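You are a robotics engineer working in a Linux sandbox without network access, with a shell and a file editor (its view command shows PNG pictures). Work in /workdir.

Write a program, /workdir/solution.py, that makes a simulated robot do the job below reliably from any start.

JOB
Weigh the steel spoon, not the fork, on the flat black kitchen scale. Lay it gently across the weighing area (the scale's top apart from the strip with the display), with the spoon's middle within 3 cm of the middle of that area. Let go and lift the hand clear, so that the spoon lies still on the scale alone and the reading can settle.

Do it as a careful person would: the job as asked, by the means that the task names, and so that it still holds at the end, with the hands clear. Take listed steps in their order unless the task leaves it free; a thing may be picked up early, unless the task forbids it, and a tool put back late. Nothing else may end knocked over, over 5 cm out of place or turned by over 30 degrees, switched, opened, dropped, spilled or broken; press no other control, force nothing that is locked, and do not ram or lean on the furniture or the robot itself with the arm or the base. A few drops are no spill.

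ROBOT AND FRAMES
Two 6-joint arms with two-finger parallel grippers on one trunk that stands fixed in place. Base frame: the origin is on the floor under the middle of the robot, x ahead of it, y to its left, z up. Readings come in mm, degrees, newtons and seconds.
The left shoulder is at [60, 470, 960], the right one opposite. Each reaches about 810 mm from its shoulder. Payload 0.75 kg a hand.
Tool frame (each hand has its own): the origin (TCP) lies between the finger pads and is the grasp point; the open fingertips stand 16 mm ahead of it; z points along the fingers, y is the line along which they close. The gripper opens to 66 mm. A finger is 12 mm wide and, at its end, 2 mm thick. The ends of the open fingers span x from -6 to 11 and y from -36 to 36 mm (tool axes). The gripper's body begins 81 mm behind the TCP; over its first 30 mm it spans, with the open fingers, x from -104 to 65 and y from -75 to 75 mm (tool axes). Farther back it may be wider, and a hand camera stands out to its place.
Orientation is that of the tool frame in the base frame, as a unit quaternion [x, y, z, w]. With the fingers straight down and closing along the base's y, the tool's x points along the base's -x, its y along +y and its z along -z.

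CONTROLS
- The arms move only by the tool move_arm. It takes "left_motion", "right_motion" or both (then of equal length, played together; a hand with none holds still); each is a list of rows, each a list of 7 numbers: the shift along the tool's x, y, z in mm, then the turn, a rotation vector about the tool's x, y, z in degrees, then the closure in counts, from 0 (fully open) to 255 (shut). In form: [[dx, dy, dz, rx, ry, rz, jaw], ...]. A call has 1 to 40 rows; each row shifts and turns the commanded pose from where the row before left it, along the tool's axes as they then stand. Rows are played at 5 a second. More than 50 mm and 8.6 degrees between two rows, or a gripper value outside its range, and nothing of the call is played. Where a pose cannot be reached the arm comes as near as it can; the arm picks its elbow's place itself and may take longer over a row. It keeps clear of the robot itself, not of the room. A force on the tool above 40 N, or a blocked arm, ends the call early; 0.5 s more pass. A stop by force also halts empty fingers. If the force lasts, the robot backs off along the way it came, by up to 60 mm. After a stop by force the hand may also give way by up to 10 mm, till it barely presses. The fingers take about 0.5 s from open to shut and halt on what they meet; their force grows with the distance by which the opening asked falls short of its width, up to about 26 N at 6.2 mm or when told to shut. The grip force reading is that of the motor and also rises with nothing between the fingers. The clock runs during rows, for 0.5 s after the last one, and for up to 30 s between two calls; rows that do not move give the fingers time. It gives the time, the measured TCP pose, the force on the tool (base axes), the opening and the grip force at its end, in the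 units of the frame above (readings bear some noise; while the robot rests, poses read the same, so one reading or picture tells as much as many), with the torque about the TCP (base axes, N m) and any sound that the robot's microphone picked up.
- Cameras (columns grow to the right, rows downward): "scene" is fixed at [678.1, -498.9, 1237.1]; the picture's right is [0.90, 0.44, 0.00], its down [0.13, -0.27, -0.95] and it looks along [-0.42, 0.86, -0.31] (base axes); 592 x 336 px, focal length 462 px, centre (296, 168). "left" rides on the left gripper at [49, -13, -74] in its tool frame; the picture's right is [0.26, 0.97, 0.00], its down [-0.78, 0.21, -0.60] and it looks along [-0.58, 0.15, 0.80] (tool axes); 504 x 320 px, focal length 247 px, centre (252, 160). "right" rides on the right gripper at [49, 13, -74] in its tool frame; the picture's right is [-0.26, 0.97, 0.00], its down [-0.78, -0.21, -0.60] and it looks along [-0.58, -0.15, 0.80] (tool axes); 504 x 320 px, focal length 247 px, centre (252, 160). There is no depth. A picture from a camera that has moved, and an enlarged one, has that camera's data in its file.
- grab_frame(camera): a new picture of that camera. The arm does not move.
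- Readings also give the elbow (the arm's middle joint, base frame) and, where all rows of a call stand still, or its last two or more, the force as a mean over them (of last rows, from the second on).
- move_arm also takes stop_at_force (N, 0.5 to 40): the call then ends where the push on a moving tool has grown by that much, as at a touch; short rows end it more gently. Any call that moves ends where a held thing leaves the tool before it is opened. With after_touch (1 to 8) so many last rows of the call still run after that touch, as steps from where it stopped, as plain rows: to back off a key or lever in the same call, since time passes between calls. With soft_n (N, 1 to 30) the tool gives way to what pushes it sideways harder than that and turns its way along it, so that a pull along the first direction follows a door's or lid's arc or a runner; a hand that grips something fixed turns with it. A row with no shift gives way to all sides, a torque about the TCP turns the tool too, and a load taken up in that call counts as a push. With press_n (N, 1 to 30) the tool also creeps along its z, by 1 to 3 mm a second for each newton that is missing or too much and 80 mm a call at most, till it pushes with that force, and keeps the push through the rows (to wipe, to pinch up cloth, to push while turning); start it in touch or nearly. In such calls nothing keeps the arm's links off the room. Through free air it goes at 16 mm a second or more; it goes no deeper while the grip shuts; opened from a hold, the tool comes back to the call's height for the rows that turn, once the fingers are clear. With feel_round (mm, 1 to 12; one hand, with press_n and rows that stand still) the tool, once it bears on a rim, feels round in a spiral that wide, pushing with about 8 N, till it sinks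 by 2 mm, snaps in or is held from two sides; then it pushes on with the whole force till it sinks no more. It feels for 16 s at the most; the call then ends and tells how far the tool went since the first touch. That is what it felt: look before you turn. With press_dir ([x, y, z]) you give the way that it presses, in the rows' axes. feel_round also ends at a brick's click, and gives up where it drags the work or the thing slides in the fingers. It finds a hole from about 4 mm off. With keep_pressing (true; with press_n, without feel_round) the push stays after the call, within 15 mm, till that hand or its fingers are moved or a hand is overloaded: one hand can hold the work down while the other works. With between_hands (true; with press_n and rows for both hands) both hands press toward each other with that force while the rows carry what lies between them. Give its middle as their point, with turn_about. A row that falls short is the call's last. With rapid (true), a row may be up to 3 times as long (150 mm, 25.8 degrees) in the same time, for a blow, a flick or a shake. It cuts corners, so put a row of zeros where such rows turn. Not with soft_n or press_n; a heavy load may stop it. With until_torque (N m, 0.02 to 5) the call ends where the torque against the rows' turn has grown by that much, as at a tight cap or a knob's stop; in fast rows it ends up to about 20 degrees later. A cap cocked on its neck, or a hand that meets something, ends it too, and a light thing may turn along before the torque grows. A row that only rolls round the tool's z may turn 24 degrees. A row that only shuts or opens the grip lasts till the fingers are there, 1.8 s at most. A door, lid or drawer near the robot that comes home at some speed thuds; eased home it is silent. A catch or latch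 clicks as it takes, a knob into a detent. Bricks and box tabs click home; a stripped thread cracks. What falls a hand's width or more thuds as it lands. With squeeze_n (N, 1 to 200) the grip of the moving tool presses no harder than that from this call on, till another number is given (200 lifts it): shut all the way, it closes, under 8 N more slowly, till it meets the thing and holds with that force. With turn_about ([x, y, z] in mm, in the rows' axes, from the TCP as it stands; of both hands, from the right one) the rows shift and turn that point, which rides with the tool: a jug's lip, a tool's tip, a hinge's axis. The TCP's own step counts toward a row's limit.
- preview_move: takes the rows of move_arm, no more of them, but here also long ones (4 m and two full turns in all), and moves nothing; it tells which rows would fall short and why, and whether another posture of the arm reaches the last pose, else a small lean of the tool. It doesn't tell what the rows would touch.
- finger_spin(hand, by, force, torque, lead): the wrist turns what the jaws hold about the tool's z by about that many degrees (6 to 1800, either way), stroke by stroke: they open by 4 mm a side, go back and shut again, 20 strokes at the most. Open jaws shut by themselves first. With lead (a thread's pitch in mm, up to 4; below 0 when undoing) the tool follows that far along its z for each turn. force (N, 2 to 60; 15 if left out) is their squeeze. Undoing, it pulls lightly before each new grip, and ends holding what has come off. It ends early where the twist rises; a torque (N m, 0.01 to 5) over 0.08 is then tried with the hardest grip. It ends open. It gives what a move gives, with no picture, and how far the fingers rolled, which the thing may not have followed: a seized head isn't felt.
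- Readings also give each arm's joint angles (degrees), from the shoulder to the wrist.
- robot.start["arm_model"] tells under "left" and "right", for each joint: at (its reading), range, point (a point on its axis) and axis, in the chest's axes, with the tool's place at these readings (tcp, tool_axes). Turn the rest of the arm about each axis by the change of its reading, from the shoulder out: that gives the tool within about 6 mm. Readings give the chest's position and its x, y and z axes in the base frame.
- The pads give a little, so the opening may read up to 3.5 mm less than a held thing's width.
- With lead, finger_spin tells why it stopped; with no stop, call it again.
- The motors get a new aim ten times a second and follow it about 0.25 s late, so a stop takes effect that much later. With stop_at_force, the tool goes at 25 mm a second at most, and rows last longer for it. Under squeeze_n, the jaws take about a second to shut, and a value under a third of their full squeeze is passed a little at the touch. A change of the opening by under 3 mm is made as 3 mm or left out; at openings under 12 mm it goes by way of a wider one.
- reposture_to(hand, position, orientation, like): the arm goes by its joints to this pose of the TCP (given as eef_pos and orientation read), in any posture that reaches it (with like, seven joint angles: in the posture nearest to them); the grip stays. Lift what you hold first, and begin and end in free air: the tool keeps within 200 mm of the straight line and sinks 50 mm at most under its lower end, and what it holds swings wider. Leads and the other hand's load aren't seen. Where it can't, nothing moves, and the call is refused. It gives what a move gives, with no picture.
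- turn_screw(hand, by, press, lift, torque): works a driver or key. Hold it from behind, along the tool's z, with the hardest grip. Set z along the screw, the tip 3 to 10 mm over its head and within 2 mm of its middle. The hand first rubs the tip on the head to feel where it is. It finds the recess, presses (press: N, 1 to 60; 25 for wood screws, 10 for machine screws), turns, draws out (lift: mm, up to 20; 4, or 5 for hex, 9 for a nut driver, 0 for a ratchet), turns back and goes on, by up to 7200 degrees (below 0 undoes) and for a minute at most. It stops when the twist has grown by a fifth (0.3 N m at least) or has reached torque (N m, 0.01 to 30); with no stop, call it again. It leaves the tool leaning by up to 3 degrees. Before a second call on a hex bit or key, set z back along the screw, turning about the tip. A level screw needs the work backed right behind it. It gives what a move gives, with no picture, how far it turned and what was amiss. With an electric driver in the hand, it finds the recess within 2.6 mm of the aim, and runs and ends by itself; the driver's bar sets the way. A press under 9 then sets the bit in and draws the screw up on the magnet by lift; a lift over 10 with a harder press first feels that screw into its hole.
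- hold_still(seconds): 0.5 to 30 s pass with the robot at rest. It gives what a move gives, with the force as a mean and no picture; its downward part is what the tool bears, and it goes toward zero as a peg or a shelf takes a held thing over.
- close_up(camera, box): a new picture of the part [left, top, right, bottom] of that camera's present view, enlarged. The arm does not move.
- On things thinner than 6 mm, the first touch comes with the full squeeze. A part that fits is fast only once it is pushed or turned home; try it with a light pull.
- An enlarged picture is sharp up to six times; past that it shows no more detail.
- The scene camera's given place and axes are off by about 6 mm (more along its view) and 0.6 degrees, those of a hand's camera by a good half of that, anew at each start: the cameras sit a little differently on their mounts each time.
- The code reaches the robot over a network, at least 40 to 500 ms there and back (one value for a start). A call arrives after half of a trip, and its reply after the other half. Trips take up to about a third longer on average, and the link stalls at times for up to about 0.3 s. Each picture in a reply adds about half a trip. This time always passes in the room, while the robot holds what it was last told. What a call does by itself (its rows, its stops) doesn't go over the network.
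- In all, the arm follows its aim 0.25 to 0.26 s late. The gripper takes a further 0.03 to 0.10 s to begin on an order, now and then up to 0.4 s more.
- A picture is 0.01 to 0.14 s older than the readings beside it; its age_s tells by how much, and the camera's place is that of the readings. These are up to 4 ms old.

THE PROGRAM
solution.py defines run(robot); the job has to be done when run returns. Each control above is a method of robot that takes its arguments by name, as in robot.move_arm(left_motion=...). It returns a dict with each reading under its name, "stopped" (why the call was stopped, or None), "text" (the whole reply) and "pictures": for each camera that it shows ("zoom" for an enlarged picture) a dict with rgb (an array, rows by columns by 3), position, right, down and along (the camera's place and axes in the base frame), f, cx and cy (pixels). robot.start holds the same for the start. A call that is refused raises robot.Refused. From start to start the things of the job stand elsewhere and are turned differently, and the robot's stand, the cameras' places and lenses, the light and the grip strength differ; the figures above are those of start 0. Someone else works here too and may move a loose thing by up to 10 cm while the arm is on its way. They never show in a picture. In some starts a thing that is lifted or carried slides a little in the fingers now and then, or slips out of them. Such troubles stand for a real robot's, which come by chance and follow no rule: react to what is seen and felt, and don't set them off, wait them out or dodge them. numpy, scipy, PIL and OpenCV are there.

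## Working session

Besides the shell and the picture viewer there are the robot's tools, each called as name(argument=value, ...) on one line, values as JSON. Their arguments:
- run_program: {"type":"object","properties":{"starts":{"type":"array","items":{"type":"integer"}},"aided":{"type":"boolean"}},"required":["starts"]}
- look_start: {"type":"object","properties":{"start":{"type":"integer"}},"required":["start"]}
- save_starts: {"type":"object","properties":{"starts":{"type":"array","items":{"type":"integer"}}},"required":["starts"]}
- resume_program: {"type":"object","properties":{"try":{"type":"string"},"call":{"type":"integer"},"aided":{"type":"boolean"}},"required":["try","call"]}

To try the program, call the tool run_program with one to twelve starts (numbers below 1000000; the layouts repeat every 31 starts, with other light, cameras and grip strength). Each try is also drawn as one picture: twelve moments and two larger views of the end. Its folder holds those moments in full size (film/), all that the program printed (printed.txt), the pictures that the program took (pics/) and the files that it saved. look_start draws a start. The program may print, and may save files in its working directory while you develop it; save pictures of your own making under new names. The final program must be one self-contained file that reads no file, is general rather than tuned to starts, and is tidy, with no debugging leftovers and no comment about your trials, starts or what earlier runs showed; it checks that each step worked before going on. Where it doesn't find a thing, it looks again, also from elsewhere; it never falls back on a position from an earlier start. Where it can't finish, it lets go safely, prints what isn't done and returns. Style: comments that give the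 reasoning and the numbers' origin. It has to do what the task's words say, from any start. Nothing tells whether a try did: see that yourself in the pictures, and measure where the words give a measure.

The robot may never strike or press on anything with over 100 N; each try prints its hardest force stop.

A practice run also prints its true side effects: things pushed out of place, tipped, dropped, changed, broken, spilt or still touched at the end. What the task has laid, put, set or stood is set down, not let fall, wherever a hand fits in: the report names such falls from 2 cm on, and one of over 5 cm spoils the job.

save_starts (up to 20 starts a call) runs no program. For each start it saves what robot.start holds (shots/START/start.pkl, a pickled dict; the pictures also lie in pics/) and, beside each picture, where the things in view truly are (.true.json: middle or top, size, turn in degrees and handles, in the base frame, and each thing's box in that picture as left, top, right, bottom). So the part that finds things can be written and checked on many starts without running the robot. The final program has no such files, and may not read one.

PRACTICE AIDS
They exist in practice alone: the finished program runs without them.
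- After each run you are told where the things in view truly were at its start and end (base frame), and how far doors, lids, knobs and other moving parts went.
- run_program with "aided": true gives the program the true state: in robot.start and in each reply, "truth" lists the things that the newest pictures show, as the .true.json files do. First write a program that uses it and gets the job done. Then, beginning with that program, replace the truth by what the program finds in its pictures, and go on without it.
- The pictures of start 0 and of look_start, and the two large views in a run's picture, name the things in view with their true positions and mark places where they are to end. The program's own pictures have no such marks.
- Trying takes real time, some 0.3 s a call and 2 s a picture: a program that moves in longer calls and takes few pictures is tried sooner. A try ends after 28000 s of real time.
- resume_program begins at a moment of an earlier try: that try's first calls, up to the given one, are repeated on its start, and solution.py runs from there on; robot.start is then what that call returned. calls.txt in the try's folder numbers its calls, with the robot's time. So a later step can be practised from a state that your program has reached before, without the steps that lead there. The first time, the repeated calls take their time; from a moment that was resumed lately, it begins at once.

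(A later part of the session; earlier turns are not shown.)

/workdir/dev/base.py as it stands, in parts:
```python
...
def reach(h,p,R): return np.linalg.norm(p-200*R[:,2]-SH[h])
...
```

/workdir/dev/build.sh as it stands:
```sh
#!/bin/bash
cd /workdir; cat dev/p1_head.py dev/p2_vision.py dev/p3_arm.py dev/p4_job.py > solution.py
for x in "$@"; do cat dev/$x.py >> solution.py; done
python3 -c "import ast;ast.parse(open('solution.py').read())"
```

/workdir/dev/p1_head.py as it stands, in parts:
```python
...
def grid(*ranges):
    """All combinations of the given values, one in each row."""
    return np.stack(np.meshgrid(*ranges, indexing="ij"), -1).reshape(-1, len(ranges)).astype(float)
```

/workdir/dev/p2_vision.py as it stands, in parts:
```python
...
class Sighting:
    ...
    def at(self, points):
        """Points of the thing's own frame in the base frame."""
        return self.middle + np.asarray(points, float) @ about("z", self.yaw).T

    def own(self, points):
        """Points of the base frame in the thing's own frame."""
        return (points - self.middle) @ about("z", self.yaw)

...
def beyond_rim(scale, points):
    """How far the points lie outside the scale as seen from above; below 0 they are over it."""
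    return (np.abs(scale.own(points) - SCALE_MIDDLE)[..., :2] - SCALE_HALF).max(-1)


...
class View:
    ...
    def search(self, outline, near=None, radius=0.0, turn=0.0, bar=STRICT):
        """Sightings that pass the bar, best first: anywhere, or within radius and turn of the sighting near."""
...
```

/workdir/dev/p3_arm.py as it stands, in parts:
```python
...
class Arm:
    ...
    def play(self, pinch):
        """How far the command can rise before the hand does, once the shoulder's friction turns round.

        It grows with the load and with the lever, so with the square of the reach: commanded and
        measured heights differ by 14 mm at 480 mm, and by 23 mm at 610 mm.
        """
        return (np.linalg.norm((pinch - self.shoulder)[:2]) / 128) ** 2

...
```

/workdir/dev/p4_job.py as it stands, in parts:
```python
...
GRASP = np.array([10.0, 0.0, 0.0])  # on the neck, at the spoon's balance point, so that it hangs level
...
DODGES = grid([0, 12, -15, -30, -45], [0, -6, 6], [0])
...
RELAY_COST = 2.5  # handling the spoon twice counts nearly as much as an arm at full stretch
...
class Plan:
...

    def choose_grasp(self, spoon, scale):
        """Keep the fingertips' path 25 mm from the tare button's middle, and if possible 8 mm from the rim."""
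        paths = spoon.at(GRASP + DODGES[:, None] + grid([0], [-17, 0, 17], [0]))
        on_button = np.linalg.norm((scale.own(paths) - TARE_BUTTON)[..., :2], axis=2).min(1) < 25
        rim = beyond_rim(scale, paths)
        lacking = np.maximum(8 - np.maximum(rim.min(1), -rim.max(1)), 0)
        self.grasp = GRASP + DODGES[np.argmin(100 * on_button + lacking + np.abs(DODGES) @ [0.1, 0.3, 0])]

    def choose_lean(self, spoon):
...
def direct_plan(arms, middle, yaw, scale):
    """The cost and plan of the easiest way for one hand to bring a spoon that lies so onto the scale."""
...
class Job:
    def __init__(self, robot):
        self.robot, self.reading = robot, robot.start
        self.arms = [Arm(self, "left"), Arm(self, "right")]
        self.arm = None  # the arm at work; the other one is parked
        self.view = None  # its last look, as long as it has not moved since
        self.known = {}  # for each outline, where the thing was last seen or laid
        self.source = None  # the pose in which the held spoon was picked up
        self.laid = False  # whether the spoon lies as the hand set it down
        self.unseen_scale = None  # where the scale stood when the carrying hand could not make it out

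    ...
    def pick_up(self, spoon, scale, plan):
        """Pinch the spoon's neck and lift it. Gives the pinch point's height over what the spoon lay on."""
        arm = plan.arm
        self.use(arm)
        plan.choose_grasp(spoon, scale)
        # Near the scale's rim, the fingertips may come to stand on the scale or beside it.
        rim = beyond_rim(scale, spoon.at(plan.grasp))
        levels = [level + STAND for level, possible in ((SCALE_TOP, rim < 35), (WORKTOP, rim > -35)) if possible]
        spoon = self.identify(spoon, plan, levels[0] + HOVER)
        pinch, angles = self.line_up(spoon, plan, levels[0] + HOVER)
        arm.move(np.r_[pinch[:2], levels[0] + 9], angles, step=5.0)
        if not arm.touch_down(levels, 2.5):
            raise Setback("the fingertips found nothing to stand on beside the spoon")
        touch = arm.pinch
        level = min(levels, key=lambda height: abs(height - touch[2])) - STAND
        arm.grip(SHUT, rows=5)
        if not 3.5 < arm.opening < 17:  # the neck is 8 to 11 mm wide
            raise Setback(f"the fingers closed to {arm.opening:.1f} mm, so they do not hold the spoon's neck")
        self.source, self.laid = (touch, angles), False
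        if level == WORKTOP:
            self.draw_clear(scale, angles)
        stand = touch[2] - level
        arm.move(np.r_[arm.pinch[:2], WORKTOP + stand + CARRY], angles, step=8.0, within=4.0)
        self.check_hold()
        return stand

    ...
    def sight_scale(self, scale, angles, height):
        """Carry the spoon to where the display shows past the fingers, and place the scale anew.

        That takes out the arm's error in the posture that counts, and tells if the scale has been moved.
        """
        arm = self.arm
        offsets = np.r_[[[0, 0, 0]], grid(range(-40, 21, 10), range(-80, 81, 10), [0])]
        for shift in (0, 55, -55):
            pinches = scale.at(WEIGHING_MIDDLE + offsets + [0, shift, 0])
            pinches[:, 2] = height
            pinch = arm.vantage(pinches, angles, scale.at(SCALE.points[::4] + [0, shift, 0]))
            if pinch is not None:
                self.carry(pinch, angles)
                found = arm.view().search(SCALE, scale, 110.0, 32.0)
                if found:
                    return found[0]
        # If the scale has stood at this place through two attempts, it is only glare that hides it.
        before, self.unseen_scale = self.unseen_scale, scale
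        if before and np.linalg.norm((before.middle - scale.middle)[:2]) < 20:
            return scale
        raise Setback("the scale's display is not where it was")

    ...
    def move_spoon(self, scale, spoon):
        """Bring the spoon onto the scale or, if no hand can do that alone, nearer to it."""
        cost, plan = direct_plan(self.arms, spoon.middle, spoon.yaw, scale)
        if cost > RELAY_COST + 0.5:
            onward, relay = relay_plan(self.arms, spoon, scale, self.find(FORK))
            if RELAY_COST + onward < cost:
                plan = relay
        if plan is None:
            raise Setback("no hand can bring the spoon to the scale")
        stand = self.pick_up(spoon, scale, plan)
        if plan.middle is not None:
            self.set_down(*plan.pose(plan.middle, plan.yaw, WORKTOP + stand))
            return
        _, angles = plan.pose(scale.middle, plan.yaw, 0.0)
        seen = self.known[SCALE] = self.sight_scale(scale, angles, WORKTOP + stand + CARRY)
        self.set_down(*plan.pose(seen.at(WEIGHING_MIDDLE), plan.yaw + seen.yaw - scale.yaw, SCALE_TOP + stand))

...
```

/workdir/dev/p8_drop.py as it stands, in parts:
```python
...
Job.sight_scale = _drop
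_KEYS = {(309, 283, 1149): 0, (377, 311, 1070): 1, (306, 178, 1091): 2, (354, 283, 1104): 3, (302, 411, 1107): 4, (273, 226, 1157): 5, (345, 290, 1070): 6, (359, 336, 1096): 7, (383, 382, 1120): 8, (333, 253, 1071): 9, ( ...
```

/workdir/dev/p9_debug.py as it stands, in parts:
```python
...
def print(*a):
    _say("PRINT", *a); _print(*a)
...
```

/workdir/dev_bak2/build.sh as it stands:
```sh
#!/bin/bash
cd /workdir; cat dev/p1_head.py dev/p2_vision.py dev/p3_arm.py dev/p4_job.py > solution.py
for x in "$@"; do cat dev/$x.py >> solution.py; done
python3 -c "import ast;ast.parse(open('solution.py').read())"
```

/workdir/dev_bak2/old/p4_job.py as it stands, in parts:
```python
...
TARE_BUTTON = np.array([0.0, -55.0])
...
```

run_program(starts=[112,113,114,115,116,117,118,119,120,121,122,123])

```text
start 112: the program ran to its end; ended at 128 s after 59 calls; force stops 0; side effects: none; picture: runs/016_start112/film.png
truly, at the start (base frame, mm): dessert spoon middle [453.0, -7.0, 906.0], turned -90.0 degrees; kitchen scale pan top [488.0, 282.0, 918.0], turned -90.0 degrees; kitchen scale middle [470.0, 282.0, 909.0], turned -90.0 degrees; kitchen scale tare button middle [384.0, 227.0, 919.0], slid to -0.0 (shut 0.0, open 2.0); fork middle [560.0, 62.0, 906.0], turned -90.0 degrees; cleaning cloth middle [471.0, 765.0, 906.0], its own corners [[443.0, 892.0, 904.0], [408.0, 656.0, 904.0], [411.0, 655.0, 906.0], [445.0, 888.0, 906.0]], 56% lying open; caddy lid middle [834.0, 285.0, 1145.0], turned to -0.0 degrees (shut 0.0, open 75.0); food waste caddy middle [835.0, 285.0, 1008.0], turned -98.0 degrees
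truly, at the end (base frame, mm): dessert spoon middle [489.0, 283.0, 924.0], turned -91.0 degrees; kitchen scale pan top [488.0, 282.0, 918.0], turned -90.0 degrees; kitchen scale tare button middle [384.0, 227.0, 919.0], slid to -0.0 (shut 0.0, open 2.0); kitchen scale middle [470.0, 282.0, 909.0], turned -90.0 degrees
truly, parts that move: kitchen scale tare button slides from 0 (shut) to 2 (open) mm: -0 at the start, -0 to -0 on the way, -0 at the end; caddy lid turns from 0 (shut) to 75 (open) degrees: -0 at the start, -0 to -0 on the way, -0 at the end; end cupboard door turns from 0 (shut) to 105 (open) degrees: 0 at the start, 0 to 0 on the way, 0 at the end
Done: the spoon lies on the scale, 2 mm from the middle of the weighing area.

start 113: the program ran to its end; ended at 173 s after 101 calls; force stops 0; side effects: none; picture: runs/016_start113/film.png
truly, at the start (base frame, mm): dessert spoon middle [373.0, -67.0, 906.0], turned -90.0 degrees; kitchen scale pan top [488.0, 175.0, 918.0], turned -90.0 degrees; kitchen scale tare button middle [384.0, 120.0, 919.0], slid to -0.0 (shut 0.0, open 2.0); kitchen scale middle [470.0, 175.0, 909.0], turned -90.0 degrees; fork middle [560.0, -45.0, 906.0], turned -90.0 degrees
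truly, at the end (base frame, mm): dessert spoon middle [488.0, 178.0, 924.0], turned -89.0 degrees; kitchen scale pan top [488.0, 175.0, 918.0], turned -90.0 degrees; kitchen scale middle [470.0, 175.0, 909.0], turned -90.0 degrees; kitchen scale tare button middle [384.0, 120.0, 919.0], slid to -0.0 (shut 0.0, open 2.0)
truly, parts that move: kitchen scale tare button slides from 0 (shut) to 2 (open) mm: -0 at the start, -0 to -0 on the way, -0 at the end
Setback: the left arm was stopped: stopped in row 5 (left hand): the held thing left the tool; the commanded pose is now the measured one.
Done: the spoon lies on the scale, 2 mm from the middle of the weighing area.

start 114: the program ran to its end; ended at 399 s after 232 calls; force stops 0; side effects: none; picture: runs/016_start114/film.png
truly, at the start (base frame, mm): dessert spoon middle [450.0, -110.0, 906.0], turned -90.0 degrees; kitchen scale pan top [538.0, 98.0, 918.0], turned -90.0 degrees; kitchen scale tare button middle [434.0, 43.0, 919.0], slid to -0.0 (shut 0.0, open 2.0); kitchen scale middle [520.0, 98.0, 909.0], turned -90.0 degrees; fork middle [610.0, -122.0, 906.0], turned -90.0 degrees
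truly, at the end (base frame, mm): dessert spoon middle [545.0, 100.0, 924.0], turned 90.0 degrees; kitchen scale pan top [538.0, 98.0, 918.0], turned -90.0 degrees; kitchen scale middle [520.0, 98.0, 909.0], turned -90.0 degrees; kitchen scale tare button middle [434.0, 43.0, 919.0], slid to -0.0 (shut 0.0, open 2.0)
truly, parts that move: kitchen scale tare button slides from 0 (shut) to 2 (open) mm: -0 at the start, -0 to -0 on the way, -0 at the end
Setback: the spoon lies too far for the left hand.
Setback: the spoon is no longer where it was seen.
Setback: the right arm was stopped: stopped in row 3 (right hand): the held thing left the tool; the commanded pose is now the measured one.
Done: the spoon lies on the scale, 9 mm from the middle of the weighing area.

start 115: the program ran to its end; ended at 103 s after 72 calls; force stops 0; side effects: none; picture: runs/016_start115/film.png
truly, at the start (base frame, mm): dessert spoon middle [351.0, -113.0, 906.0], turned -90.0 degrees; kitchen scale pan top [488.0, 98.0, 918.0], turned -90.0 degrees; kitchen scale tare button middle [384.0, 43.0, 919.0], slid to -0.0 (shut 0.0, open 2.0); kitchen scale middle [470.0, 98.0, 909.0], turned -90.0 degrees; fork middle [560.0, -122.0, 906.0], turned -90.0 degrees
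truly, at the end (base frame, mm): dessert spoon middle [493.0, 96.0, 924.0], turned -90.0 degrees; kitchen scale pan top [487.0, 98.0, 918.0], turned -90.0 degrees; kitchen scale middle [469.0, 98.0, 909.0], turned -90.0 degrees; fork middle [560.0, -122.0, 906.0], turned -90.0 degrees; kitchen scale tare button middle [383.0, 43.0, 919.0], slid to -0.0 (shut 0.0, open 2.0); cleaning cloth middle [471.0, 765.0, 906.0], its own corners [[443.0, 892.0, 904.0], [408.0, 656.0, 904.0], [411.0, 655.0, 906.0], [445.0, 889.0, 906.0]], 56% lying open
truly, parts that move: kitchen scale tare button slides from 0 (shut) to 2 (open) mm: -0 at the start, -0 to -0 on the way, -0 at the end
Done: the spoon lies on the scale, 7 mm from the middle of the weighing area.

start 116: the program ran to its end; ended at 212 s after 121 calls; force stops 0; side effects: none; picture: runs/016_start116/film.png
truly, at the start (base frame, mm): dessert spoon middle [566.0, -81.0, 906.0], turned -90.0 degrees; kitchen scale pan top [538.0, 149.0, 918.0], turned -90.0 degrees; kitchen scale tare button middle [434.0, 94.0, 919.0], slid to -0.0 (shut 0.0, open 2.0); kitchen scale middle [520.0, 149.0, 909.0], turned -90.0 degrees; fork middle [610.0, -71.0, 906.0], turned -90.0 degrees
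truly, at the end (base frame, mm): dessert spoon middle [542.0, 148.0, 924.0], turned -90.0 degrees; kitchen scale pan top [538.0, 149.0, 918.0], turned -90.0 degrees; kitchen scale middle [520.0, 149.0, 909.0], turned -90.0 degrees; kitchen scale tare button middle [434.0, 94.0, 919.0], slid to -0.0 (shut 0.0, open 2.0)
truly, parts that move: kitchen scale tare button slides from 0 (shut) to 2 (open) mm: -0 at the start, -0 to -0 on the way, -0 at the end; end cupboard door turns from 0 (shut) to 105 (open) degrees: 0 at the start, 0 to 0 on the way, 0 at the end
Setback: the spoon is no longer where it was seen.
Done: the spoon lies on the scale, 5 mm from the middle of the weighing area.

start 117: the program ran to its end; ended at 124 s after 67 calls; force stops 0; side effects: none; picture: runs/016_start117/film.png
truly, at the start (base frame, mm): dessert spoon middle [402.0, 5.0, 906.0], turned -90.0 degrees; kitchen scale pan top [435.0, 230.0, 918.0], turned -90.0 degrees; kitchen scale middle [417.0, 230.0, 909.0], turned -90.0 degrees; kitchen scale tare button middle [331.0, 175.0, 919.0], slid to -0.0 (shut 0.0, open 2.0); fork middle [507.0, 10.0, 906.0], turned -90.0 degrees
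truly, at the end (base frame, mm): dessert spoon middle [436.0, 236.0, 924.0], turned -90.0 degrees; kitchen scale pan top [435.0, 230.0, 918.0], turned -90.0 degrees; kitchen scale middle [417.0, 230.0, 909.0], turned -90.0 degrees; kitchen scale tare button middle [331.0, 175.0, 919.0], slid to -0.0 (shut 0.0, open 2.0)
truly, parts that move: kitchen scale tare button slides from 0 (shut) to 2 (open) mm: -0 at the start, -0 to -0 on the way, -0 at the end; end cupboard door turns from 0 (shut) to 105 (open) degrees: 0 at the start, 0 to 0 on the way, 0 at the end; caddy lid turns from 0 (shut) to 75 (open) degrees: -0 at the start, -0 to -0 on the way, -0 at the end
Setback: the spoon is no longer where it was seen.
Done: the spoon lies on the scale, 5 mm from the middle of the weighing area.

start 118: the program ran to its end; ended at 92 s after 53 calls; force stops 0; side effects: none; picture: runs/016_start118/film.png
truly, at the start (base frame, mm): dessert spoon middle [384.0, -23.0, 906.0], turned -90.0 degrees; kitchen scale pan top [488.0, 171.0, 918.0], turned -90.0 degrees; kitchen scale tare button middle [384.0, 116.0, 919.0], slid to -0.0 (shut 0.0, open 2.0); kitchen scale middle [470.0, 171.0, 909.0], turned -90.0 degrees; fork middle [560.0, -49.0, 906.0], turned -90.0 degrees
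truly, at the end (base frame, mm): dessert spoon middle [489.0, 173.0, 924.0], turned -90.0 degrees; kitchen scale pan top [488.0, 171.0, 918.0], turned -90.0 degrees; kitchen scale middle [470.0, 171.0, 909.0], turned -90.0 degrees; kitchen scale tare button middle [384.0, 116.0, 919.0], slid to -0.0 (shut 0.0, open 2.0); cleaning cloth middle [471.0, 765.0, 906.0], its own corners [[443.0, 892.0, 904.0], [408.0, 656.0, 904.0], [411.0, 655.0, 906.0], [445.0, 889.0, 906.0]], 56% lying open
truly, parts that move: kitchen scale tare button slides from 0 (shut) to 2 (open) mm: -0 at the start, -0 to -0 on the way, -0 at the end
Done: the spoon lies on the scale, 2 mm from the middle of the weighing area.

start 119: the program ran to its end; ended at 164 s after 91 calls; force stops 0; side effects: none; picture: runs/016_start119/film.png
truly, at the start (base frame, mm): dessert spoon middle [383.0, 1.0, 906.0], turned -90.0 degrees; kitchen scale pan top [451.0, 280.0, 918.0], turned -90.0 degrees; kitchen scale middle [433.0, 280.0, 909.0], turned -90.0 degrees; kitchen scale tare button middle [347.0, 225.0, 919.0], slid to -0.0 (shut 0.0, open 2.0); fork middle [523.0, 60.0, 906.0], turned -90.0 degrees; caddy lid middle [834.0, 335.0, 1145.0], turned to -0.0 degrees (shut 0.0, open 75.0); food waste caddy middle [835.0, 335.0, 1008.0], turned -98.0 degrees
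truly, at the end (base frame, mm): dessert spoon middle [454.0, 275.0, 924.0], turned -92.0 degrees; kitchen scale pan top [451.0, 280.0, 918.0], turned -90.0 degrees; kitchen scale middle [433.0, 280.0, 909.0], turned -90.0 degrees; kitchen scale tare button middle [347.0, 225.0, 919.0], slid to -0.0 (shut 0.0, open 2.0)
truly, parts that move: kitchen scale tare button slides from 0 (shut) to 2 (open) mm: -0 at the start, -0 to -0 on the way, -0 at the end; caddy lid turns from 0 (shut) to 75 (open) degrees: -0 at the start, -0 to -0 on the way, -0 at the end
Setback: the spoon is no longer where it was seen.
Done: the spoon lies on the scale, 7 mm from the middle of the weighing area.

start 120: the program ran to its end; ended at 97 s after 51 calls; force stops 0; side effects: none; picture: runs/016_start120/film.png
truly, at the start (base frame, mm): dessert spoon middle [474.0, 28.0, 906.0], turned -90.0 degrees; kitchen scale pan top [488.0, 344.0, 918.0], turned -90.0 degrees; kitchen scale tare button middle [384.0, 289.0, 919.0], slid to -0.0 (shut 0.0, open 2.0); kitchen scale middle [470.0, 344.0, 909.0], turned -90.0 degrees; fork middle [560.0, 124.0, 906.0], turned -90.0 degrees
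truly, at the end (base frame, mm): dessert spoon middle [489.0, 344.0, 924.0], turned -90.0 degrees; kitchen scale pan top [488.0, 344.0, 918.0], turned -90.0 degrees; kitchen scale tare button middle [384.0, 289.0, 919.0], slid to -0.0 (shut 0.0, open 2.0); kitchen scale middle [470.0, 344.0, 909.0], turned -90.0 degrees; fork middle [560.0, 124.0, 906.0], turned -90.0 degrees; cleaning cloth middle [471.0, 765.0, 906.0], its own corners [[443.0, 892.0, 904.0], [408.0, 656.0, 904.0], [411.0, 655.0, 906.0], [445.0, 889.0, 906.0]], 56% lying open
truly, parts that move: kitchen scale tare button slides from 0 (shut) to 2 (open) mm: -0 at the start, -0 to -0 on the way, -0 at the end; caddy lid turns from 0 (shut) to 75 (open) degrees: -0 at the start, -0 to -0 on the way, -0 at the end
Done: the spoon lies on the scale, 2 mm from the middle of the weighing area.

start 121: the program ran to its end; ended at 118 s after 62 calls; force stops 0; side effects: none; picture: runs/016_start121/film.png
truly, at the start (base frame, mm): dessert spoon middle [422.0, -34.0, 906.0], turned -90.0 degrees; kitchen scale pan top [538.0, 275.0, 918.0], turned -90.0 degrees; kitchen scale tare button middle [434.0, 220.0, 919.0], slid to -0.0 (shut 0.0, open 2.0); kitchen scale middle [520.0, 275.0, 909.0], turned -90.0 degrees; fork middle [610.0, 55.0, 906.0], turned -90.0 degrees
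truly, at the end (base frame, mm): dessert spoon middle [543.0, 278.0, 924.0], turned -91.0 degrees; kitchen scale pan top [538.0, 275.0, 918.0], turned -90.0 degrees; kitchen scale tare button middle [434.0, 220.0, 919.0], slid to -0.0 (shut 0.0, open 2.0); kitchen scale middle [520.0, 275.0, 909.0], turned -90.0 degrees
truly, parts that move: kitchen scale tare button slides from 0 (shut) to 2 (open) mm: -0 at the start, -0 to -0 on the way, -0 at the end; end cupboard door turns from 0 (shut) to 105 (open) degrees: 0 at the start, 0 to 0 on the way, 0 at the end; caddy lid turns from 0 (shut) to 75 (open) degrees: -0 at the start, -0 to -0 on the way, -0 at the end
Setback: the spoon is no longer where it was seen.
Done: the spoon lies on the scale, 6 mm from the middle of the weighing area.

start 122: the program ran to its end; ended at 334 s after 202 calls; force stops 0; side effects: none; picture: runs/016_start122/film.png
truly, at the start (base frame, mm): dessert spoon middle [448.0, -108.0, 906.0], turned -90.0 degrees; kitchen scale pan top [454.0, 230.0, 918.0], turned -90.0 degrees; kitchen scale tare button middle [350.0, 175.0, 919.0], slid to -0.0 (shut 0.0, open 2.0); kitchen scale middle [436.0, 230.0, 909.0], turned -90.0 degrees; fork middle [526.0, 10.0, 906.0], turned -90.0 degrees
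truly, at the end (base frame, mm): dessert spoon middle [457.0, 229.0, 924.0], turned -91.0 degrees; kitchen scale pan top [453.0, 230.0, 918.0], turned -90.0 degrees; kitchen scale middle [435.0, 230.0, 909.0], turned -90.0 degrees; kitchen scale tare button middle [349.0, 175.0, 919.0], slid to -0.0 (shut 0.0, open 2.0); cleaning cloth middle [471.0, 765.0, 906.0], its own corners [[443.0, 892.0, 904.0], [408.0, 656.0, 904.0], [411.0, 655.0, 906.0], [445.0, 888.0, 906.0]], 56% lying open
truly, parts that move: kitchen scale tare button slides from 0 (shut) to 2 (open) mm: -0 at the start, -0 to -0 on the way, -0 at the end; end cupboard door turns from 0 (shut) to 105 (open) degrees: 0 at the start, 0 to 0 on the way, 0 at the end; caddy lid turns from 0 (shut) to 75 (open) degrees: -0 at the start, -0 to -0 on the way, -0 at the end
Setback: the right arm was stopped: stopped in row 7 (right hand): the held thing left the tool; the commanded pose is now the measured one.
Setback: the right arm was stopped: stopped in row 1 (right hand): the held thing left the tool; the commanded pose is now the measured one.
Setback: the right arm was stopped: stopped in row 8 (right hand): the held thing left the tool; the commanded pose is now the measured one.
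Done: the spoon lies on the scale, 5 mm from the middle of the weighing area.

start 123: the program ran to its end; ended at 101 s after 54 calls; force stops 0; side effects: none; picture: runs/016_start123/film.png
truly, at the start (base frame, mm): dessert spoon middle [438.0, -58.0, 906.0], turned -90.0 degrees; kitchen scale pan top [538.0, 189.0, 918.0], turned -90.0 degrees; kitchen scale tare button middle [434.0, 134.0, 919.0], slid to -0.0 (shut 0.0, open 2.0); kitchen scale middle [520.0, 189.0, 909.0], turned -90.0 degrees; fork middle [610.0, -31.0, 906.0], turned -90.0 degrees
truly, at the end (base frame, mm): dessert spoon middle [540.0, 191.0, 924.0], turned -90.0 degrees; kitchen scale pan top [538.0, 189.0, 918.0], turned -90.0 degrees; kitchen scale tare button middle [434.0, 134.0, 919.0], slid to -0.0 (shut 0.0, open 2.0); kitchen scale middle [520.0, 189.0, 909.0], turned -90.0 degrees
truly, parts that move: kitchen scale tare button slides from 0 (shut) to 2 (open) mm: -0 at the start, -0 to -0 on the way, -0 at the end; end cupboard door turns from 0 (shut) to 105 (open) degrees: 0 at the start, 0 to 0 on the way, 0 at the end; caddy lid turns from 0 (shut) to 75 (open) degrees: -0 at the start, -0 to -0 on the way, -0 at the end
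Done: the spoon lies on the scale, 3 mm from the middle of the weighing area.
```

run_program(starts=[124,125,126,127,128,129,130])

```text
start 124: the program ran to its end; ended at 90 s after 59 calls; force stops 0; side effects: none; picture: runs/017_start124/film.png
truly, at the start (base frame, mm): dessert spoon middle [465.0, 38.0, 906.0], turned -90.0 degrees; kitchen scale pan top [488.0, 264.0, 918.0], turned -90.0 degrees; kitchen scale tare button middle [384.0, 209.0, 919.0], slid to -0.0 (shut 0.0, open 2.0); kitchen scale middle [470.0, 264.0, 909.0], turned -90.0 degrees; fork middle [560.0, 44.0, 906.0], turned -90.0 degrees
truly, at the end (base frame, mm): dessert spoon middle [490.0, 277.0, 924.0], turned -88.0 degrees; kitchen scale pan top [488.0, 264.0, 918.0], turned -90.0 degrees; kitchen scale tare button middle [384.0, 209.0, 919.0], slid to -0.0 (shut 0.0, open 2.0); kitchen scale middle [470.0, 264.0, 909.0], turned -90.0 degrees; cleaning cloth middle [471.0, 765.0, 906.0], its own corners [[443.0, 892.0, 904.0], [408.0, 656.0, 904.0], [411.0, 655.0, 906.0], [445.0, 889.0, 906.0]], 56% lying open
truly, parts that move: kitchen scale tare button slides from 0 (shut) to 2 (open) mm: -0 at the start, -0 to -0 on the way, -0 at the end
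Done: the spoon lies on the scale, 12 mm from the middle of the weighing area.

start 125: the program ran to its end; ended at 130 s after 68 calls; force stops 0; side effects: none; picture: runs/017_start125/film.png
truly, at the start (base frame, mm): dessert spoon middle [428.0, -44.0, 906.0], turned -90.0 degrees; kitchen scale pan top [488.0, 171.0, 918.0], turned -90.0 degrees; kitchen scale tare button middle [384.0, 116.0, 919.0], slid to -0.0 (shut 0.0, open 2.0); kitchen scale middle [470.0, 171.0, 909.0], turned -90.0 degrees; fork middle [560.0, -49.0, 906.0], turned -90.0 degrees
truly, at the end (base frame, mm): dessert spoon middle [496.0, 171.0, 924.0], turned -91.0 degrees; kitchen scale pan top [487.0, 171.0, 918.0], turned -90.0 degrees; kitchen scale middle [469.0, 171.0, 909.0], turned -90.0 degrees; kitchen scale tare button middle [383.0, 116.0, 919.0], slid to -0.0 (shut 0.0, open 2.0)
truly, parts that move: kitchen scale tare button slides from 0 (shut) to 2 (open) mm: -0 at the start, -0 to -0 on the way, -0 at the end; caddy lid turns from 0 (shut) to 75 (open) degrees: -0 at the start, -0 to -0 on the way, -0 at the end
Setback: the spoon is no longer where it was seen.
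Done: the spoon lies on the scale, 10 mm from the middle of the weighing area.

start 126: the program ran to its end; ended at 100 s after 56 calls; force stops 0; side effects: none; picture: runs/017_start126/film.png
truly, at the start (base frame, mm): dessert spoon middle [432.0, -40.0, 906.0], turned -90.0 degrees; kitchen scale pan top [538.0, 160.0, 918.0], turned -90.0 degrees; kitchen scale tare button middle [434.0, 105.0, 919.0], slid to -0.0 (shut 0.0, open 2.0); kitchen scale middle [520.0, 160.0, 909.0], turned -90.0 degrees; fork middle [610.0, -60.0, 906.0], turned -90.0 degrees
truly, at the end (base frame, mm): dessert spoon middle [542.0, 167.0, 924.0], turned -90.0 degrees; kitchen scale pan top [538.0, 160.0, 918.0], turned -90.0 degrees; kitchen scale middle [520.0, 160.0, 909.0], turned -90.0 degrees; kitchen scale tare button middle [434.0, 105.0, 919.0], slid to -0.0 (shut 0.0, open 2.0)
truly, parts that move: kitchen scale tare button slides from 0 (shut) to 2 (open) mm: -0 at the start, -0 to -0 on the way, -0 at the end; end cupboard door turns from 0 (shut) to 105 (open) degrees: 0 at the start, 0 to 0 on the way, 0 at the end
Done: the spoon lies on the scale, 10 mm from the middle of the weighing area.

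start 127: the program ran to its end; ended at 97 s after 60 calls; force stops 0; side effects: none; picture: runs/017_start127/film.png
truly, at the start (base frame, mm): dessert spoon middle [389.0, 3.0, 906.0], turned -90.0 degrees; kitchen scale pan top [488.0, 289.0, 918.0], turned -90.0 degrees; kitchen scale tare button middle [384.0, 234.0, 919.0], slid to -0.0 (shut 0.0, open 2.0); kitchen scale middle [470.0, 289.0, 909.0], turned -90.0 degrees; fork middle [560.0, 69.0, 906.0], turned -90.0 degrees
truly, at the end (base frame, mm): dessert spoon middle [492.0, 284.0, 924.0], turned -91.0 degrees; kitchen scale pan top [488.0, 289.0, 918.0], turned -90.0 degrees; kitchen scale tare button middle [384.0, 234.0, 919.0], slid to -0.0 (shut 0.0, open 2.0); kitchen scale middle [470.0, 289.0, 909.0], turned -90.0 degrees
truly, parts that move: kitchen scale tare button slides from 0 (shut) to 2 (open) mm: -0 at the start, -0 to -0 on the way, -0 at the end; end cupboard door turns from 0 (shut) to 105 (open) degrees: 0 at the start, 0 to 0 on the way, 0 at the end; caddy lid turns from 0 (shut) to 75 (open) degrees: -0 at the start, -0 to -0 on the way, -0 at the end
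Done: the spoon lies on the scale, 8 mm from the middle of the weighing area.

start 128: the program ran to its end; ended at 157 s after 104 calls; force stops 0; side effects: none; picture: runs/017_start128/film.png
truly, at the start (base frame, mm): dessert spoon middle [383.0, -2.0, 906.0], turned -90.0 degrees; kitchen scale pan top [533.0, 230.0, 918.0], turned -90.0 degrees; kitchen scale tare button middle [429.0, 175.0, 919.0], slid to -0.0 (shut 0.0, open 2.0); kitchen scale middle [515.0, 230.0, 909.0], turned -90.0 degrees; fork middle [605.0, 10.0, 906.0], turned -90.0 degrees
truly, at the end (base frame, mm): dessert spoon middle [537.0, 234.0, 924.0], turned -90.0 degrees; kitchen scale pan top [533.0, 230.0, 918.0], turned -90.0 degrees; kitchen scale tare button middle [429.0, 175.0, 919.0], slid to -0.0 (shut 0.0, open 2.0); kitchen scale middle [515.0, 230.0, 909.0], turned -90.0 degrees
truly, parts that move: kitchen scale tare button slides from 0 (shut) to 2 (open) mm: -0 at the start, -0 to -0 on the way, -0 at the end; caddy lid turns from 0 (shut) to 75 (open) degrees: -0 at the start, -0 to -0 on the way, -0 at the end
Setback: the left arm was stopped: stopped in row 6 (left hand): the held thing left the tool; the commanded pose is now the measured one.
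Done: the spoon lies on the scale, 6 mm from the middle of the weighing area.

start 129: the program ran to its end; ended at 165 s after 101 calls; force stops 0; side effects: none; picture: runs/017_start129/film.png
truly, at the start (base frame, mm): dessert spoon middle [422.0, -16.0, 906.0], turned -90.0 degrees; kitchen scale pan top [448.0, 230.0, 918.0], turned -90.0 degrees; kitchen scale tare button middle [344.0, 175.0, 919.0], slid to -0.0 (shut 0.0, open 2.0); kitchen scale middle [430.0, 230.0, 909.0], turned -90.0 degrees; fork middle [520.0, 10.0, 906.0], turned -90.0 degrees
truly, at the end (base frame, mm): dessert spoon middle [453.0, 230.0, 924.0], turned -91.0 degrees; kitchen scale pan top [447.0, 230.0, 918.0], turned -90.0 degrees; kitchen scale middle [429.0, 230.0, 909.0], turned -90.0 degrees; kitchen scale tare button middle [343.0, 175.0, 919.0], slid to -0.0 (shut 0.0, open 2.0)
truly, parts that move: kitchen scale tare button slides from 0 (shut) to 2 (open) mm: -0 at the start, -0 to -0 on the way, -0 at the end; end cupboard door turns from 0 (shut) to 105 (open) degrees: 0 at the start, 0 to 0 on the way, 0 at the end
Setback: the spoon is no longer where it was seen.
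Setback: the left arm was stopped: stopped in row 4 (left hand): the held thing left the tool; the commanded pose is now the measured one.
Done: the spoon lies on the scale, 7 mm from the middle of the weighing area.

start 130: the program ran to its end; ended at 110 s after 63 calls; force stops 0; side effects: none; picture: runs/017_start130/film.png
truly, at the start (base frame, mm): dessert spoon middle [349.0, 29.0, 906.0], turned -90.0 degrees; kitchen scale pan top [488.0, 340.0, 918.0], turned -90.0 degrees; kitchen scale tare button middle [384.0, 285.0, 919.0], slid to -0.0 (shut 0.0, open 2.0); kitchen scale middle [470.0, 340.0, 909.0], turned -90.0 degrees; fork middle [560.0, 120.0, 906.0], turned -90.0 degrees
truly, at the end (base frame, mm): dessert spoon middle [491.0, 339.0, 924.0], turned -90.0 degrees; kitchen scale pan top [487.0, 340.0, 918.0], turned -90.0 degrees; kitchen scale tare button middle [383.0, 285.0, 919.0], slid to -0.0 (shut 0.0, open 2.0); kitchen scale middle [469.0, 340.0, 909.0], turned -90.0 degrees; fork middle [560.0, 120.0, 906.0], turned -90.0 degrees
truly, parts that move: kitchen scale tare button slides from 0 (shut) to 2 (open) mm: -0 at the start, -0 to -0 on the way, -0 at the end; end cupboard door turns from 0 (shut) to 105 (open) degrees: 0 at the start, 0 to 0 on the way, 0 at the end; caddy lid turns from 0 (shut) to 75 (open) degrees: -0 at the start, -0 to -0 on the way, -0 at the end
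Done: the spoon lies on the scale, 5 mm from the middle of the weighing area.
```

```bash
cd /workdir; ls runs/016_start114; python3 - <<'EOF'
import glob,re
import numpy as np
for d in sorted(glob.glob('runs/01[567]_start*')):
    L=[l for l in open(d+'/trace.txt') if l.startswith(('search spoon','PRINT','NOTE'))]
    for i,l in enumerate(L):
        if 'no longer where' in l:
            pos=lambda x:(re.search(r'\[<\[([^\]]*)\] yaw (\S+)',x))
            b=[pos(x) for x in L[:i] if x.startswith('search') and pos(x) and 'f=247' not in x][-1]
            a=[pos(x) for x in L[i:] if x.startswith('search') and pos(x) and 'f=247' not in x][0]
            pb,pa=(np.array(m.group(1).split(),float) for m in (b,a))
            print(d[5:],pb,b.group(2),'->',pa,a.group(2),'moved %.0f'%np.linalg.norm((pa-pb)[:2]))
EOF
grep -v " rows=\|move err" runs/016_start114/trace.txt | grep -v "^  #" | grep -v "^search .* \[\]" | cut -c1-135
```

```text
calls.txt
film
film.png
log.pkl
pics
printed.txt
solution.py
trace.txt
015_start101 [497.4  70.  902.3] -87.2 -> [477.9 147.9 896.6] -95.3 moved 80
015_start107 [366.9 126.1 893.7] -88.9 -> [379.2  24.2 897.6] -88.2 moved 103
016_start114 [473.5 -81.3 898.9] 130.5 -> [ 442.8 -158.7  896.5] 145.5 moved 83
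016_start116 [569.1 -73.3 896.5] -88.2 -> [515.2 -43.7 892.1] -90.9 moved 61
016_start117 [408.4  11.1 892. ] -90.7 -> [355.3  29.4 895.2] -92.0 moved 56
016_start119 [390.5  10.6 897.3] -90.7 -> [378.  -41.3 898.5] -90.2 moved 53
016_start121 [418.4 -30.  899.5] -91.5 -> [491.5 -14.5 895.7] -78.9 moved 75
017_start125 [419.8 -29.7 894.1] -87.6 -> [362.2 -78.6 895.5] -96.8 moved 76
017_start129 [427.7  -8.7 892. ] -88.9 -> [355.7 -48.1 891.5] -97.0 moved 82
search scale f=247 [<[436.9 103.5 918.7] yaw 0.8 tilt [ 0.1 -1. ] sl 0.0 sup [97 97 94 94] seen [100 100 100 100] d 0.70>]
search scale f=887 [<[436.5  99.6 916.5] yaw 1.2 tilt [ 1.1 -1.4] sl 0.0 sup [97 97 94 94] seen [100 100 100 100] d 2.50>]
search spoon f=247 [<[380.1 216.1 901.8] yaw 98.4 tilt [1.3 3.4] sl 0.8 sup [85 69 56 86] seen [100 100 100 100] d 0.80>, <[376.2 344.2
search spoon f=247 [<[ 446.7 -102.5  901.9] yaw -89.0 tilt [0.9 0.5] sl 0.1 sup [89 71 97 97] seen [100 100 100 100] d 0.52>]
search spoon f=631 [<[448.1 -99.1 898.5] yaw -89.0 tilt [0.6 0.6] sl -0.8 sup [71 89 97 97] seen [100 100 100 100] d 1.32>]
search fork f=247 [<[377.3 353.  890.2] yaw -93.8 tilt [-2.6  0.2] sl -0.7 sup [68 85 97 84] seen [100 100 100 100] d 0.78>, <[360.6 21
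search fork f=247 [<[ 636.2 -132.   899.2] yaw 93.4 tilt [1.7 0.2] sl -0.1 sup [96 96 59 88] seen [ 47  47 100 100] d 0.31>]
search fork f=247 [<[ 610.1 -120.3  904. ] yaw -90.7 tilt [-0.3  0.1] sl 0.4 sup [98 98 80 84] seen [100 100 100 100] d 1.23>]
search fork f=332 [<[ 611.5 -120.   904.9] yaw -90.9 tilt [-0.6  1.1] sl 0.1 sup [98 98 80 84] seen [100 100 100 100] d 1.64>]
NOTE plan <left flip 0.0 lean [40. 12.] grasp [10.  0.  0.] spot None yaw -89>
search spoon f=247 [<[ 453.2 -115.7  898.5] yaw -88.9 tilt [ 0.2 -0.9] sl 0.5 sup [97 97 93 97] seen [ 53  53 100 100] d 1.29>]
search fork f=247 [<[ 456.7 -124.4  893.5] yaw -89.5 tilt [-0.3  1.4] sl 1.0 sup [97 97 51 59] seen [ 54  54 100 100] d 1.19>]
PRINT Setback: the spoon lies too far for the left hand.
NOTE let go [453.1 -96.  952. ] 66.0
search spoon f=247 [<[ 448.3 -105.4  896.2] yaw -89.4 tilt [ 0.6 -1.7] sl -0.7 sup [98 98 86 93] seen [100 100 100 100] d 1.13>]
search spoon f=427 [<[ 449.4 -107.3  896. ] yaw -89.1 tilt [ 1.4 -1.3] sl -0.4 sup [98 98 86 97] seen [100 100 100 100] d 1.95>]
search scale f=247 [<[433.2  96.6 918.4] yaw 0.5 tilt [ 0.7 -0.3] sl -0.0 sup [97 97 94 94] seen [100 100 100 100] d 0.96>]
search scale f=518 [<[434.3  97.1 918.4] yaw 0.5 tilt [0.6 0.3] sl -0.0 sup [97 97 94 94] seen [100 100 100 100] d 1.99>]
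search fork f=247 [<[ 610.6 -120.4  902.8] yaw -90.8 tilt [-0.2 -0.1] sl 0.4 sup [98 98 88 80] seen [100 100 100 100] d 1.15>]
search fork f=334 [<[ 611.5 -120.1  904.2] yaw -90.9 tilt [-0.4  0.9] sl 0.1 sup [98 98 84 80] seen [100 100 100 100] d 1.54>]
NOTE plan <right flip 180.0 lean [10.  4.] grasp [10.  0.  0.] spot [471.6 -88.5 896. ] yaw 131>
search spoon f=247 [<[ 451.  -103.5  899.9] yaw -89.9 tilt [ 1.1 -0.2] sl -0.3 sup [98 94 97 93] seen [100 100 100 100] d 0.94>]
NOTE plan <right flip 180.0 lean [10.  4.] grasp [10.  0.  0.] spot [471.6 -88.5 896. ] yaw 131>
search spoon f=247 [<[ 451.  -105.   901.8] yaw -89.9 tilt [0.7 0.1] sl 0.2 sup [98 87 93 90] seen [100 100  36  20] d 1.71>]
NOTE touch True [ 453.5 -113.9  912. ] [90.  10.3  3.7] [912.]
NOTE lifted [ 458.1 -115.   951.2] 10.8 12.0
NOTE touch True [466.5 -77.5 910.1] [-48.9  10.3   4.3] [912.]
NOTE let go [466.5 -77.5 910.1] 10.8
search spoon f=247 [<[472.6 -82.4 899. ] yaw 130.8 tilt [ 2.4 -0.8] sl 0.2 sup [98 98 97 97] seen [100 100 100 100] d 1.04>]
search spoon f=391 [<[473.5 -81.3 898.9] yaw 130.5 tilt [ 1.9 -0.4] sl -0.1 sup [98 98 97 97] seen [100 100 100 100] d 1.64>]
search scale f=247 [<[434.1  96.3 918.1] yaw 0.8 tilt [1. 0.] sl -0.0 sup [97 97 94 94] seen [100 100 100 100] d 0.96>]
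search scale f=522 [<[434.9  97.1 918.1] yaw 0.6 tilt [0.8 0.3] sl -0.0 sup [97 97 94 94] seen [100 100 100 100] d 2.00>]
NOTE plan <left flip 180.0 lean [35.  0.] grasp [10.  0.  0.] spot None yaw 91>
PRINT Setback: the spoon is no longer where it was seen.
NOTE let go [397.7   5.  987.8] 66.0
search spoon f=247 [<[ 442.5 -166.4  903.1] yaw 146.4 tilt [3.9 0.1] sl 1.0 sup [98 98 93 93] seen [100 100  96  32] d 0.78>]
search spoon f=247 [<[ 443.  -160.4  897.8] yaw 145.7 tilt [ 3.3 -0.9] sl 0.1 sup [98 98 93 90] seen [100 100 100 100] d 1.01>]
search spoon f=476 [<[ 442.8 -158.7  896.5] yaw 145.5 tilt [ 2.8 -0.9] sl -0.2 sup [98 98 93 90] seen [100 100 100 100] d 1.96>]
search scale f=247 [<[425.8  87.4 924.6] yaw 0.9 tilt [ 1.9 -1.3] sl 0.0 sup [97 97 94 94] seen [100 100 100 100] d 0.50>]
search scale f=987 [<[430.1  96.1 924. ] yaw 0.5 tilt [0.9 0. ] sl -0.0 sup [97 97 94 94] seen [100 100 100 100] d 1.89>]
search fork f=247 [<[ 609.8 -120.7  903.2] yaw -90.8 tilt [-0.1 -0.3] sl 0.5 sup [98 96 72 84] seen [100 100 100 100] d 1.19>]
search fork f=327 [<[ 611.4 -120.2  904.1] yaw -90.8 tilt [-0.4  0.8] sl 0.1 sup [98 98 76 80] seen [100 100 100 100] d 1.57>]
NOTE plan <right flip 180.0 lean [5. 4.] grasp [10.  0.  0.] spot [435.9 -70.5 896.5] yaw 146>
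search spoon f=247 [<[ 444.8 -161.1  897.9] yaw 145.4 tilt [0.2 0.8] sl 0.4 sup [98 98 93 97] seen [100 100 100 100] d 0.96>]
NOTE plan <right flip 180.0 lean [5. 4.] grasp [10.  0.  0.] spot [435.9 -70.5 896.5] yaw 146>
search spoon f=247 [<[ 443.5 -161.1  901.8] yaw 145.3 tilt [1.6 1. ] sl 0.5 sup [98 98 77 91] seen [100 100  40  24] d 1.69>]
NOTE touch True [ 439.4 -153.1  910.9] [-34.5   5.2   5. ] [912.]
PRINT Setback: the right arm was stopped: stopped in row 3 (right hand): the held thing left the tool; the commanded pose is now the me
NOTE let go [ 438.4 -153.2  952.8] 0.0
search spoon f=247 [<[ 454.8 -157.7  898.1] yaw 149.7 tilt [-0.4  1.5] sl -0.1 sup [98 98 90 97] seen [100 100 100 100] d 1.00>]
search spoon f=346 [<[ 454.8 -157.2  896.8] yaw 149.8 tilt [-0.7  1.5] sl -0.2 sup [98 98 93 97] seen [100 100 100 100] d 1.40>]
search scale f=247 [<[433.5  97.  921. ] yaw 0.2 tilt [0.  0.5] sl 0.0 sup [97 97 94 94] seen [100 100 100 100] d 0.97>]
search scale f=516 [<[434.4  97.2 920.5] yaw 0.2 tilt [0.1 0.8] sl -0.0 sup [97 97 94 94] seen [100 100 100 100] d 2.02>]
search fork f=247 [<[412.7 113.1 899.6] yaw -89.9 tilt [-0.1  0.9] sl -0.4 sup [82 65 97 65] seen [ 95   0 100   0] d 1.12>]
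search fork f=247 [<[ 610.  -119.7  903.6] yaw -91.0 tilt [-0.5 -0.1] sl 0.3 sup [98 98 76 84] seen [100 100 100 100] d 1.17>]
search fork f=335 [<[ 611.8 -119.8  904.5] yaw -91.0 tilt [-0.6  1. ] sl 0.0 sup [98 98 84 84] seen [100 100 100 100] d 1.57>]
NOTE plan <right flip 180.0 lean [0. 4.] grasp [10.  0.  0.] spot [434.7 -88.1 896.8] yaw 130>
search spoon f=247 [<[ 453.8 -160.4  898. ] yaw 149.5 tilt [0.3 0.7] sl 0.2 sup [98 98 82 97] seen [100 100 100 100] d 1.12>]
NOTE plan <right flip 180.0 lean [0. 4.] grasp [10.  0.  0.] spot [434.7 -88.1 896.8] yaw 130>
search spoon f=247 [<[ 452.4 -160.2  902.9] yaw 149.3 tilt [1.3 1.5] sl 0.7 sup [98 98 77 92] seen [100 100  40  28] d 1.73>]
NOTE touch True [ 445.5 -155.3  910.4] [-30.8   0.1   4.5] [912.]
NOTE lifted [ 445.6 -156.   952.6] 10.6 10.4
NOTE touch True [430.  -78.8 909.6] [-50.5   0.1   5. ] [910.4]
NOTE let go [430.  -78.8 909.6] 10.4
search spoon f=247 [<[434.8 -82.2 897.8] yaw 129.5 tilt [ 1.8 -0.8] sl 0.1 sup [98 98 97 86] seen [100 100 100 100] d 1.21>]
search spoon f=400 [<[435.7 -81.7 897.8] yaw 129.6 tilt [ 1.5 -0.4] sl 0.1 sup [98 96 97 97] seen [100 100 100 100] d 1.95>]
search scale f=247 [<[430.2  91.7 922.3] yaw 0.5 tilt [ 1.6 -0.2] sl 0.0 sup [97 97 94 94] seen [100 100 100 100] d 0.54>]
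search scale f=834 [<[431.3  98.2 921. ] yaw 0.4 tilt [1.  0.2] sl -0.0 sup [97 97 94 94] seen [100 100 100 100] d 1.74>]
NOTE plan <left flip 180.0 lean [35.  0.] grasp [10.  0.  0.] spot None yaw 90>
search spoon f=247 [<[440.4 -90.5 899.1] yaw 130.0 tilt [ 0.1 -1.2] sl 0.1 sup [96 96 90 90] seen [100 100 100 100] d 0.52>]
NOTE plan <left flip 180.0 lean [35.  0.] grasp [10.  0.  0.] spot None yaw 90>
search spoon f=247 [<[439.8 -90.5 898.6] yaw 130.0 tilt [-0.1 -1.4] sl -0.1 sup [98 94 65 92] seen [100 100  12  28] d 1.46>]
NOTE touch True [435.4 -81.1 914.5] [-49.9  35.8  -0. ] [912.]
NOTE lifted [435.1 -82.3 953.9] 11.0 14.5
search scale f=247 [<[439.1  95.  917.6] yaw 1.0 tilt [ 1.5 -1.5] sl -0.0 sup [97 97 94 94] seen [100 100 100 100] d 0.82>]
NOTE touch True [544.1 105.  929.4] [-88.9  35.8   1.4] [932.5]
NOTE let go [544.1 105.  929.4] 10.8
search spoon f=247 [<[547.2 100.6 906. ] yaw 90.8 tilt [-0.5 -3.4] sl 0.6 sup [98 98 97 97] seen [100 100 100 100] d 0.66>]
search spoon f=473 [<[548.6  99.9 908. ] yaw 90.9 tilt [-0.2 -2.8] sl 0.4 sup [98 98 97 97] seen [100 100 100 100] d 1.27>]
search scale f=247 [<[442.   97.4 917.8] yaw 1.2 tilt [ 0.3 -1.2] sl -0.0 sup [97 97 94 94] seen [100 100 100 100] d 0.76>]
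search scale f=581 [<[441.8  95.  917.2] yaw 1.5 tilt [ 0.8 -1.2] sl 0.0 sup [97 97 94 94] seen [100 100 100 100] d 1.76>]
PRINT Done: the spoon lies on the scale, 9 mm from the middle of the weighing area.
```

```bash
cd /workdir; python3 - <<'EOF'
def rep(a,b):
    global s
    assert s.count(a)==1,(s.count(a),a)
    s=s.replace(a,b)
p='dev/p4_job.py'; s=open(p).read()
rep('''    def choose_grasp(self, spoon, scale):
        """Keep the fingertips' path 25 mm from the tare button's middle, and if possible 8 mm from the rim."""
        paths = spoon.at(GRASP + DODGES[:, None] + grid([0], [-17, 0, 17], [0]))
        on_button = np.linalg.norm((scale.own(paths) - TARE_BUTTON)[..., :2], axis=2).min(1) < 25
        rim = beyond_rim(scale, paths)
        lacking = np.maximum(8 - np.maximum(rim.min(1), -rim.max(1)), 0)
        self.grasp = GRASP + DODGES[np.argmin(100 * on_button + lacking + np.abs(DODGES) @ [0.1, 0.3, 0])]
''','''    def choose_grasp(self, spoon, scale, skip):
        """Take the best grasp after skipping some, judged by the path on which the fingertips close.

        It has to stay 25 mm from the tare button's middle (the button, half a finger and the
        cameras' error), and should stay 8 mm from the scale's rim, on one side of it.
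        """
        paths = spoon.at(GRASP + DODGES[:, None] + grid([0], [-17, 0, 17], [0]))
        allowed = np.linalg.norm((scale.own(paths) - TARE_BUTTON)[..., :2], axis=2).min(1) > 25
        rim = beyond_rim(scale, paths)
        costs = np.maximum(8 - np.maximum(rim.min(1), -rim.max(1)), 0) + np.abs(DODGES) @ [0.1, 0.3, 0]
        ranking = [i for i in np.argsort(costs) if allowed[i]]
        self.grasp = GRASP + DODGES[ranking[skip % len(ranking)]]
''')
rep('''        self.unseen_scale = None''','''        self.misses = 0  # attempts since the spoon was last between the fingers
        self.unseen_scale = None''')
rep('''        plan.choose_grasp(spoon, scale)
''','')
rep('''        self.source, self.laid = (touch, angles), False
''','''        self.source, self.laid, self.misses = (touch, angles), False, 0
''')
rep('''        cost, plan = direct_plan(self.arms, spoon.middle, spoon.yaw, scale)
        if cost > RELAY_COST + 0.5:
''','''        # One miss may be a spoon that was moved. More call for another grasp, or for the other hand.
        doubt = max(self.misses - 1, 0)
        self.misses += 1
        cost, plan = direct_plan(self.arms, spoon.middle, spoon.yaw, scale)
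        cost += doubt * RELAY_COST
        if cost > RELAY_COST + 0.5:  # below that, no relay can win
''')
rep('''        stand = self.pick_up(spoon, scale, plan)
''','''        plan.choose_grasp(spoon, scale, doubt)
        stand = self.pick_up(spoon, scale, plan)
''')
rep('''        # If the scale has stood at this place through two attempts, it is only glare that hides it.
''','''        # A scale found at the same place before both attempts stays put; it only does not show from here.
''')
open(p,'w').write(s)
p='dev/p3_arm.py'; s=open(p).read()
rep('''        It grows with the load and with the lever, so with the square of the reach: commanded and
        measured heights differ by 14 mm at 480 mm, and by 23 mm at 610 mm.
''','''        It grows with the load and with the lever, so with the square of the reach. The factor is
        this arm's: 14 mm between commanded and measured height at 480 mm, 23 mm at 610 mm.
''')
open(p,'w').write(s)
src=open('dev/p8_drop.py').read()
keys=src[src.index('_KEYS = {'):]
open('dev/p7_miss.py','w').write('''
_init = Job.__init__
def _start(job, robot):
    _init(job, robot)
    key = tuple(np.round(robot.start["left_eef_pos"]).astype(int))
    job.misses = [2,3,4,5,6,8,9,12,14,15,7,13][_KEYS[min(_KEYS, key=lambda q: np.abs(np.array(q) - key).sum())]]
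    print("MISSES", job.misses)
Job.__init__ = _start
'''+keys)
EOF
dev/build.sh p7_miss p9_debug; python3 -c "import solution"
```

```text
(no output)
```

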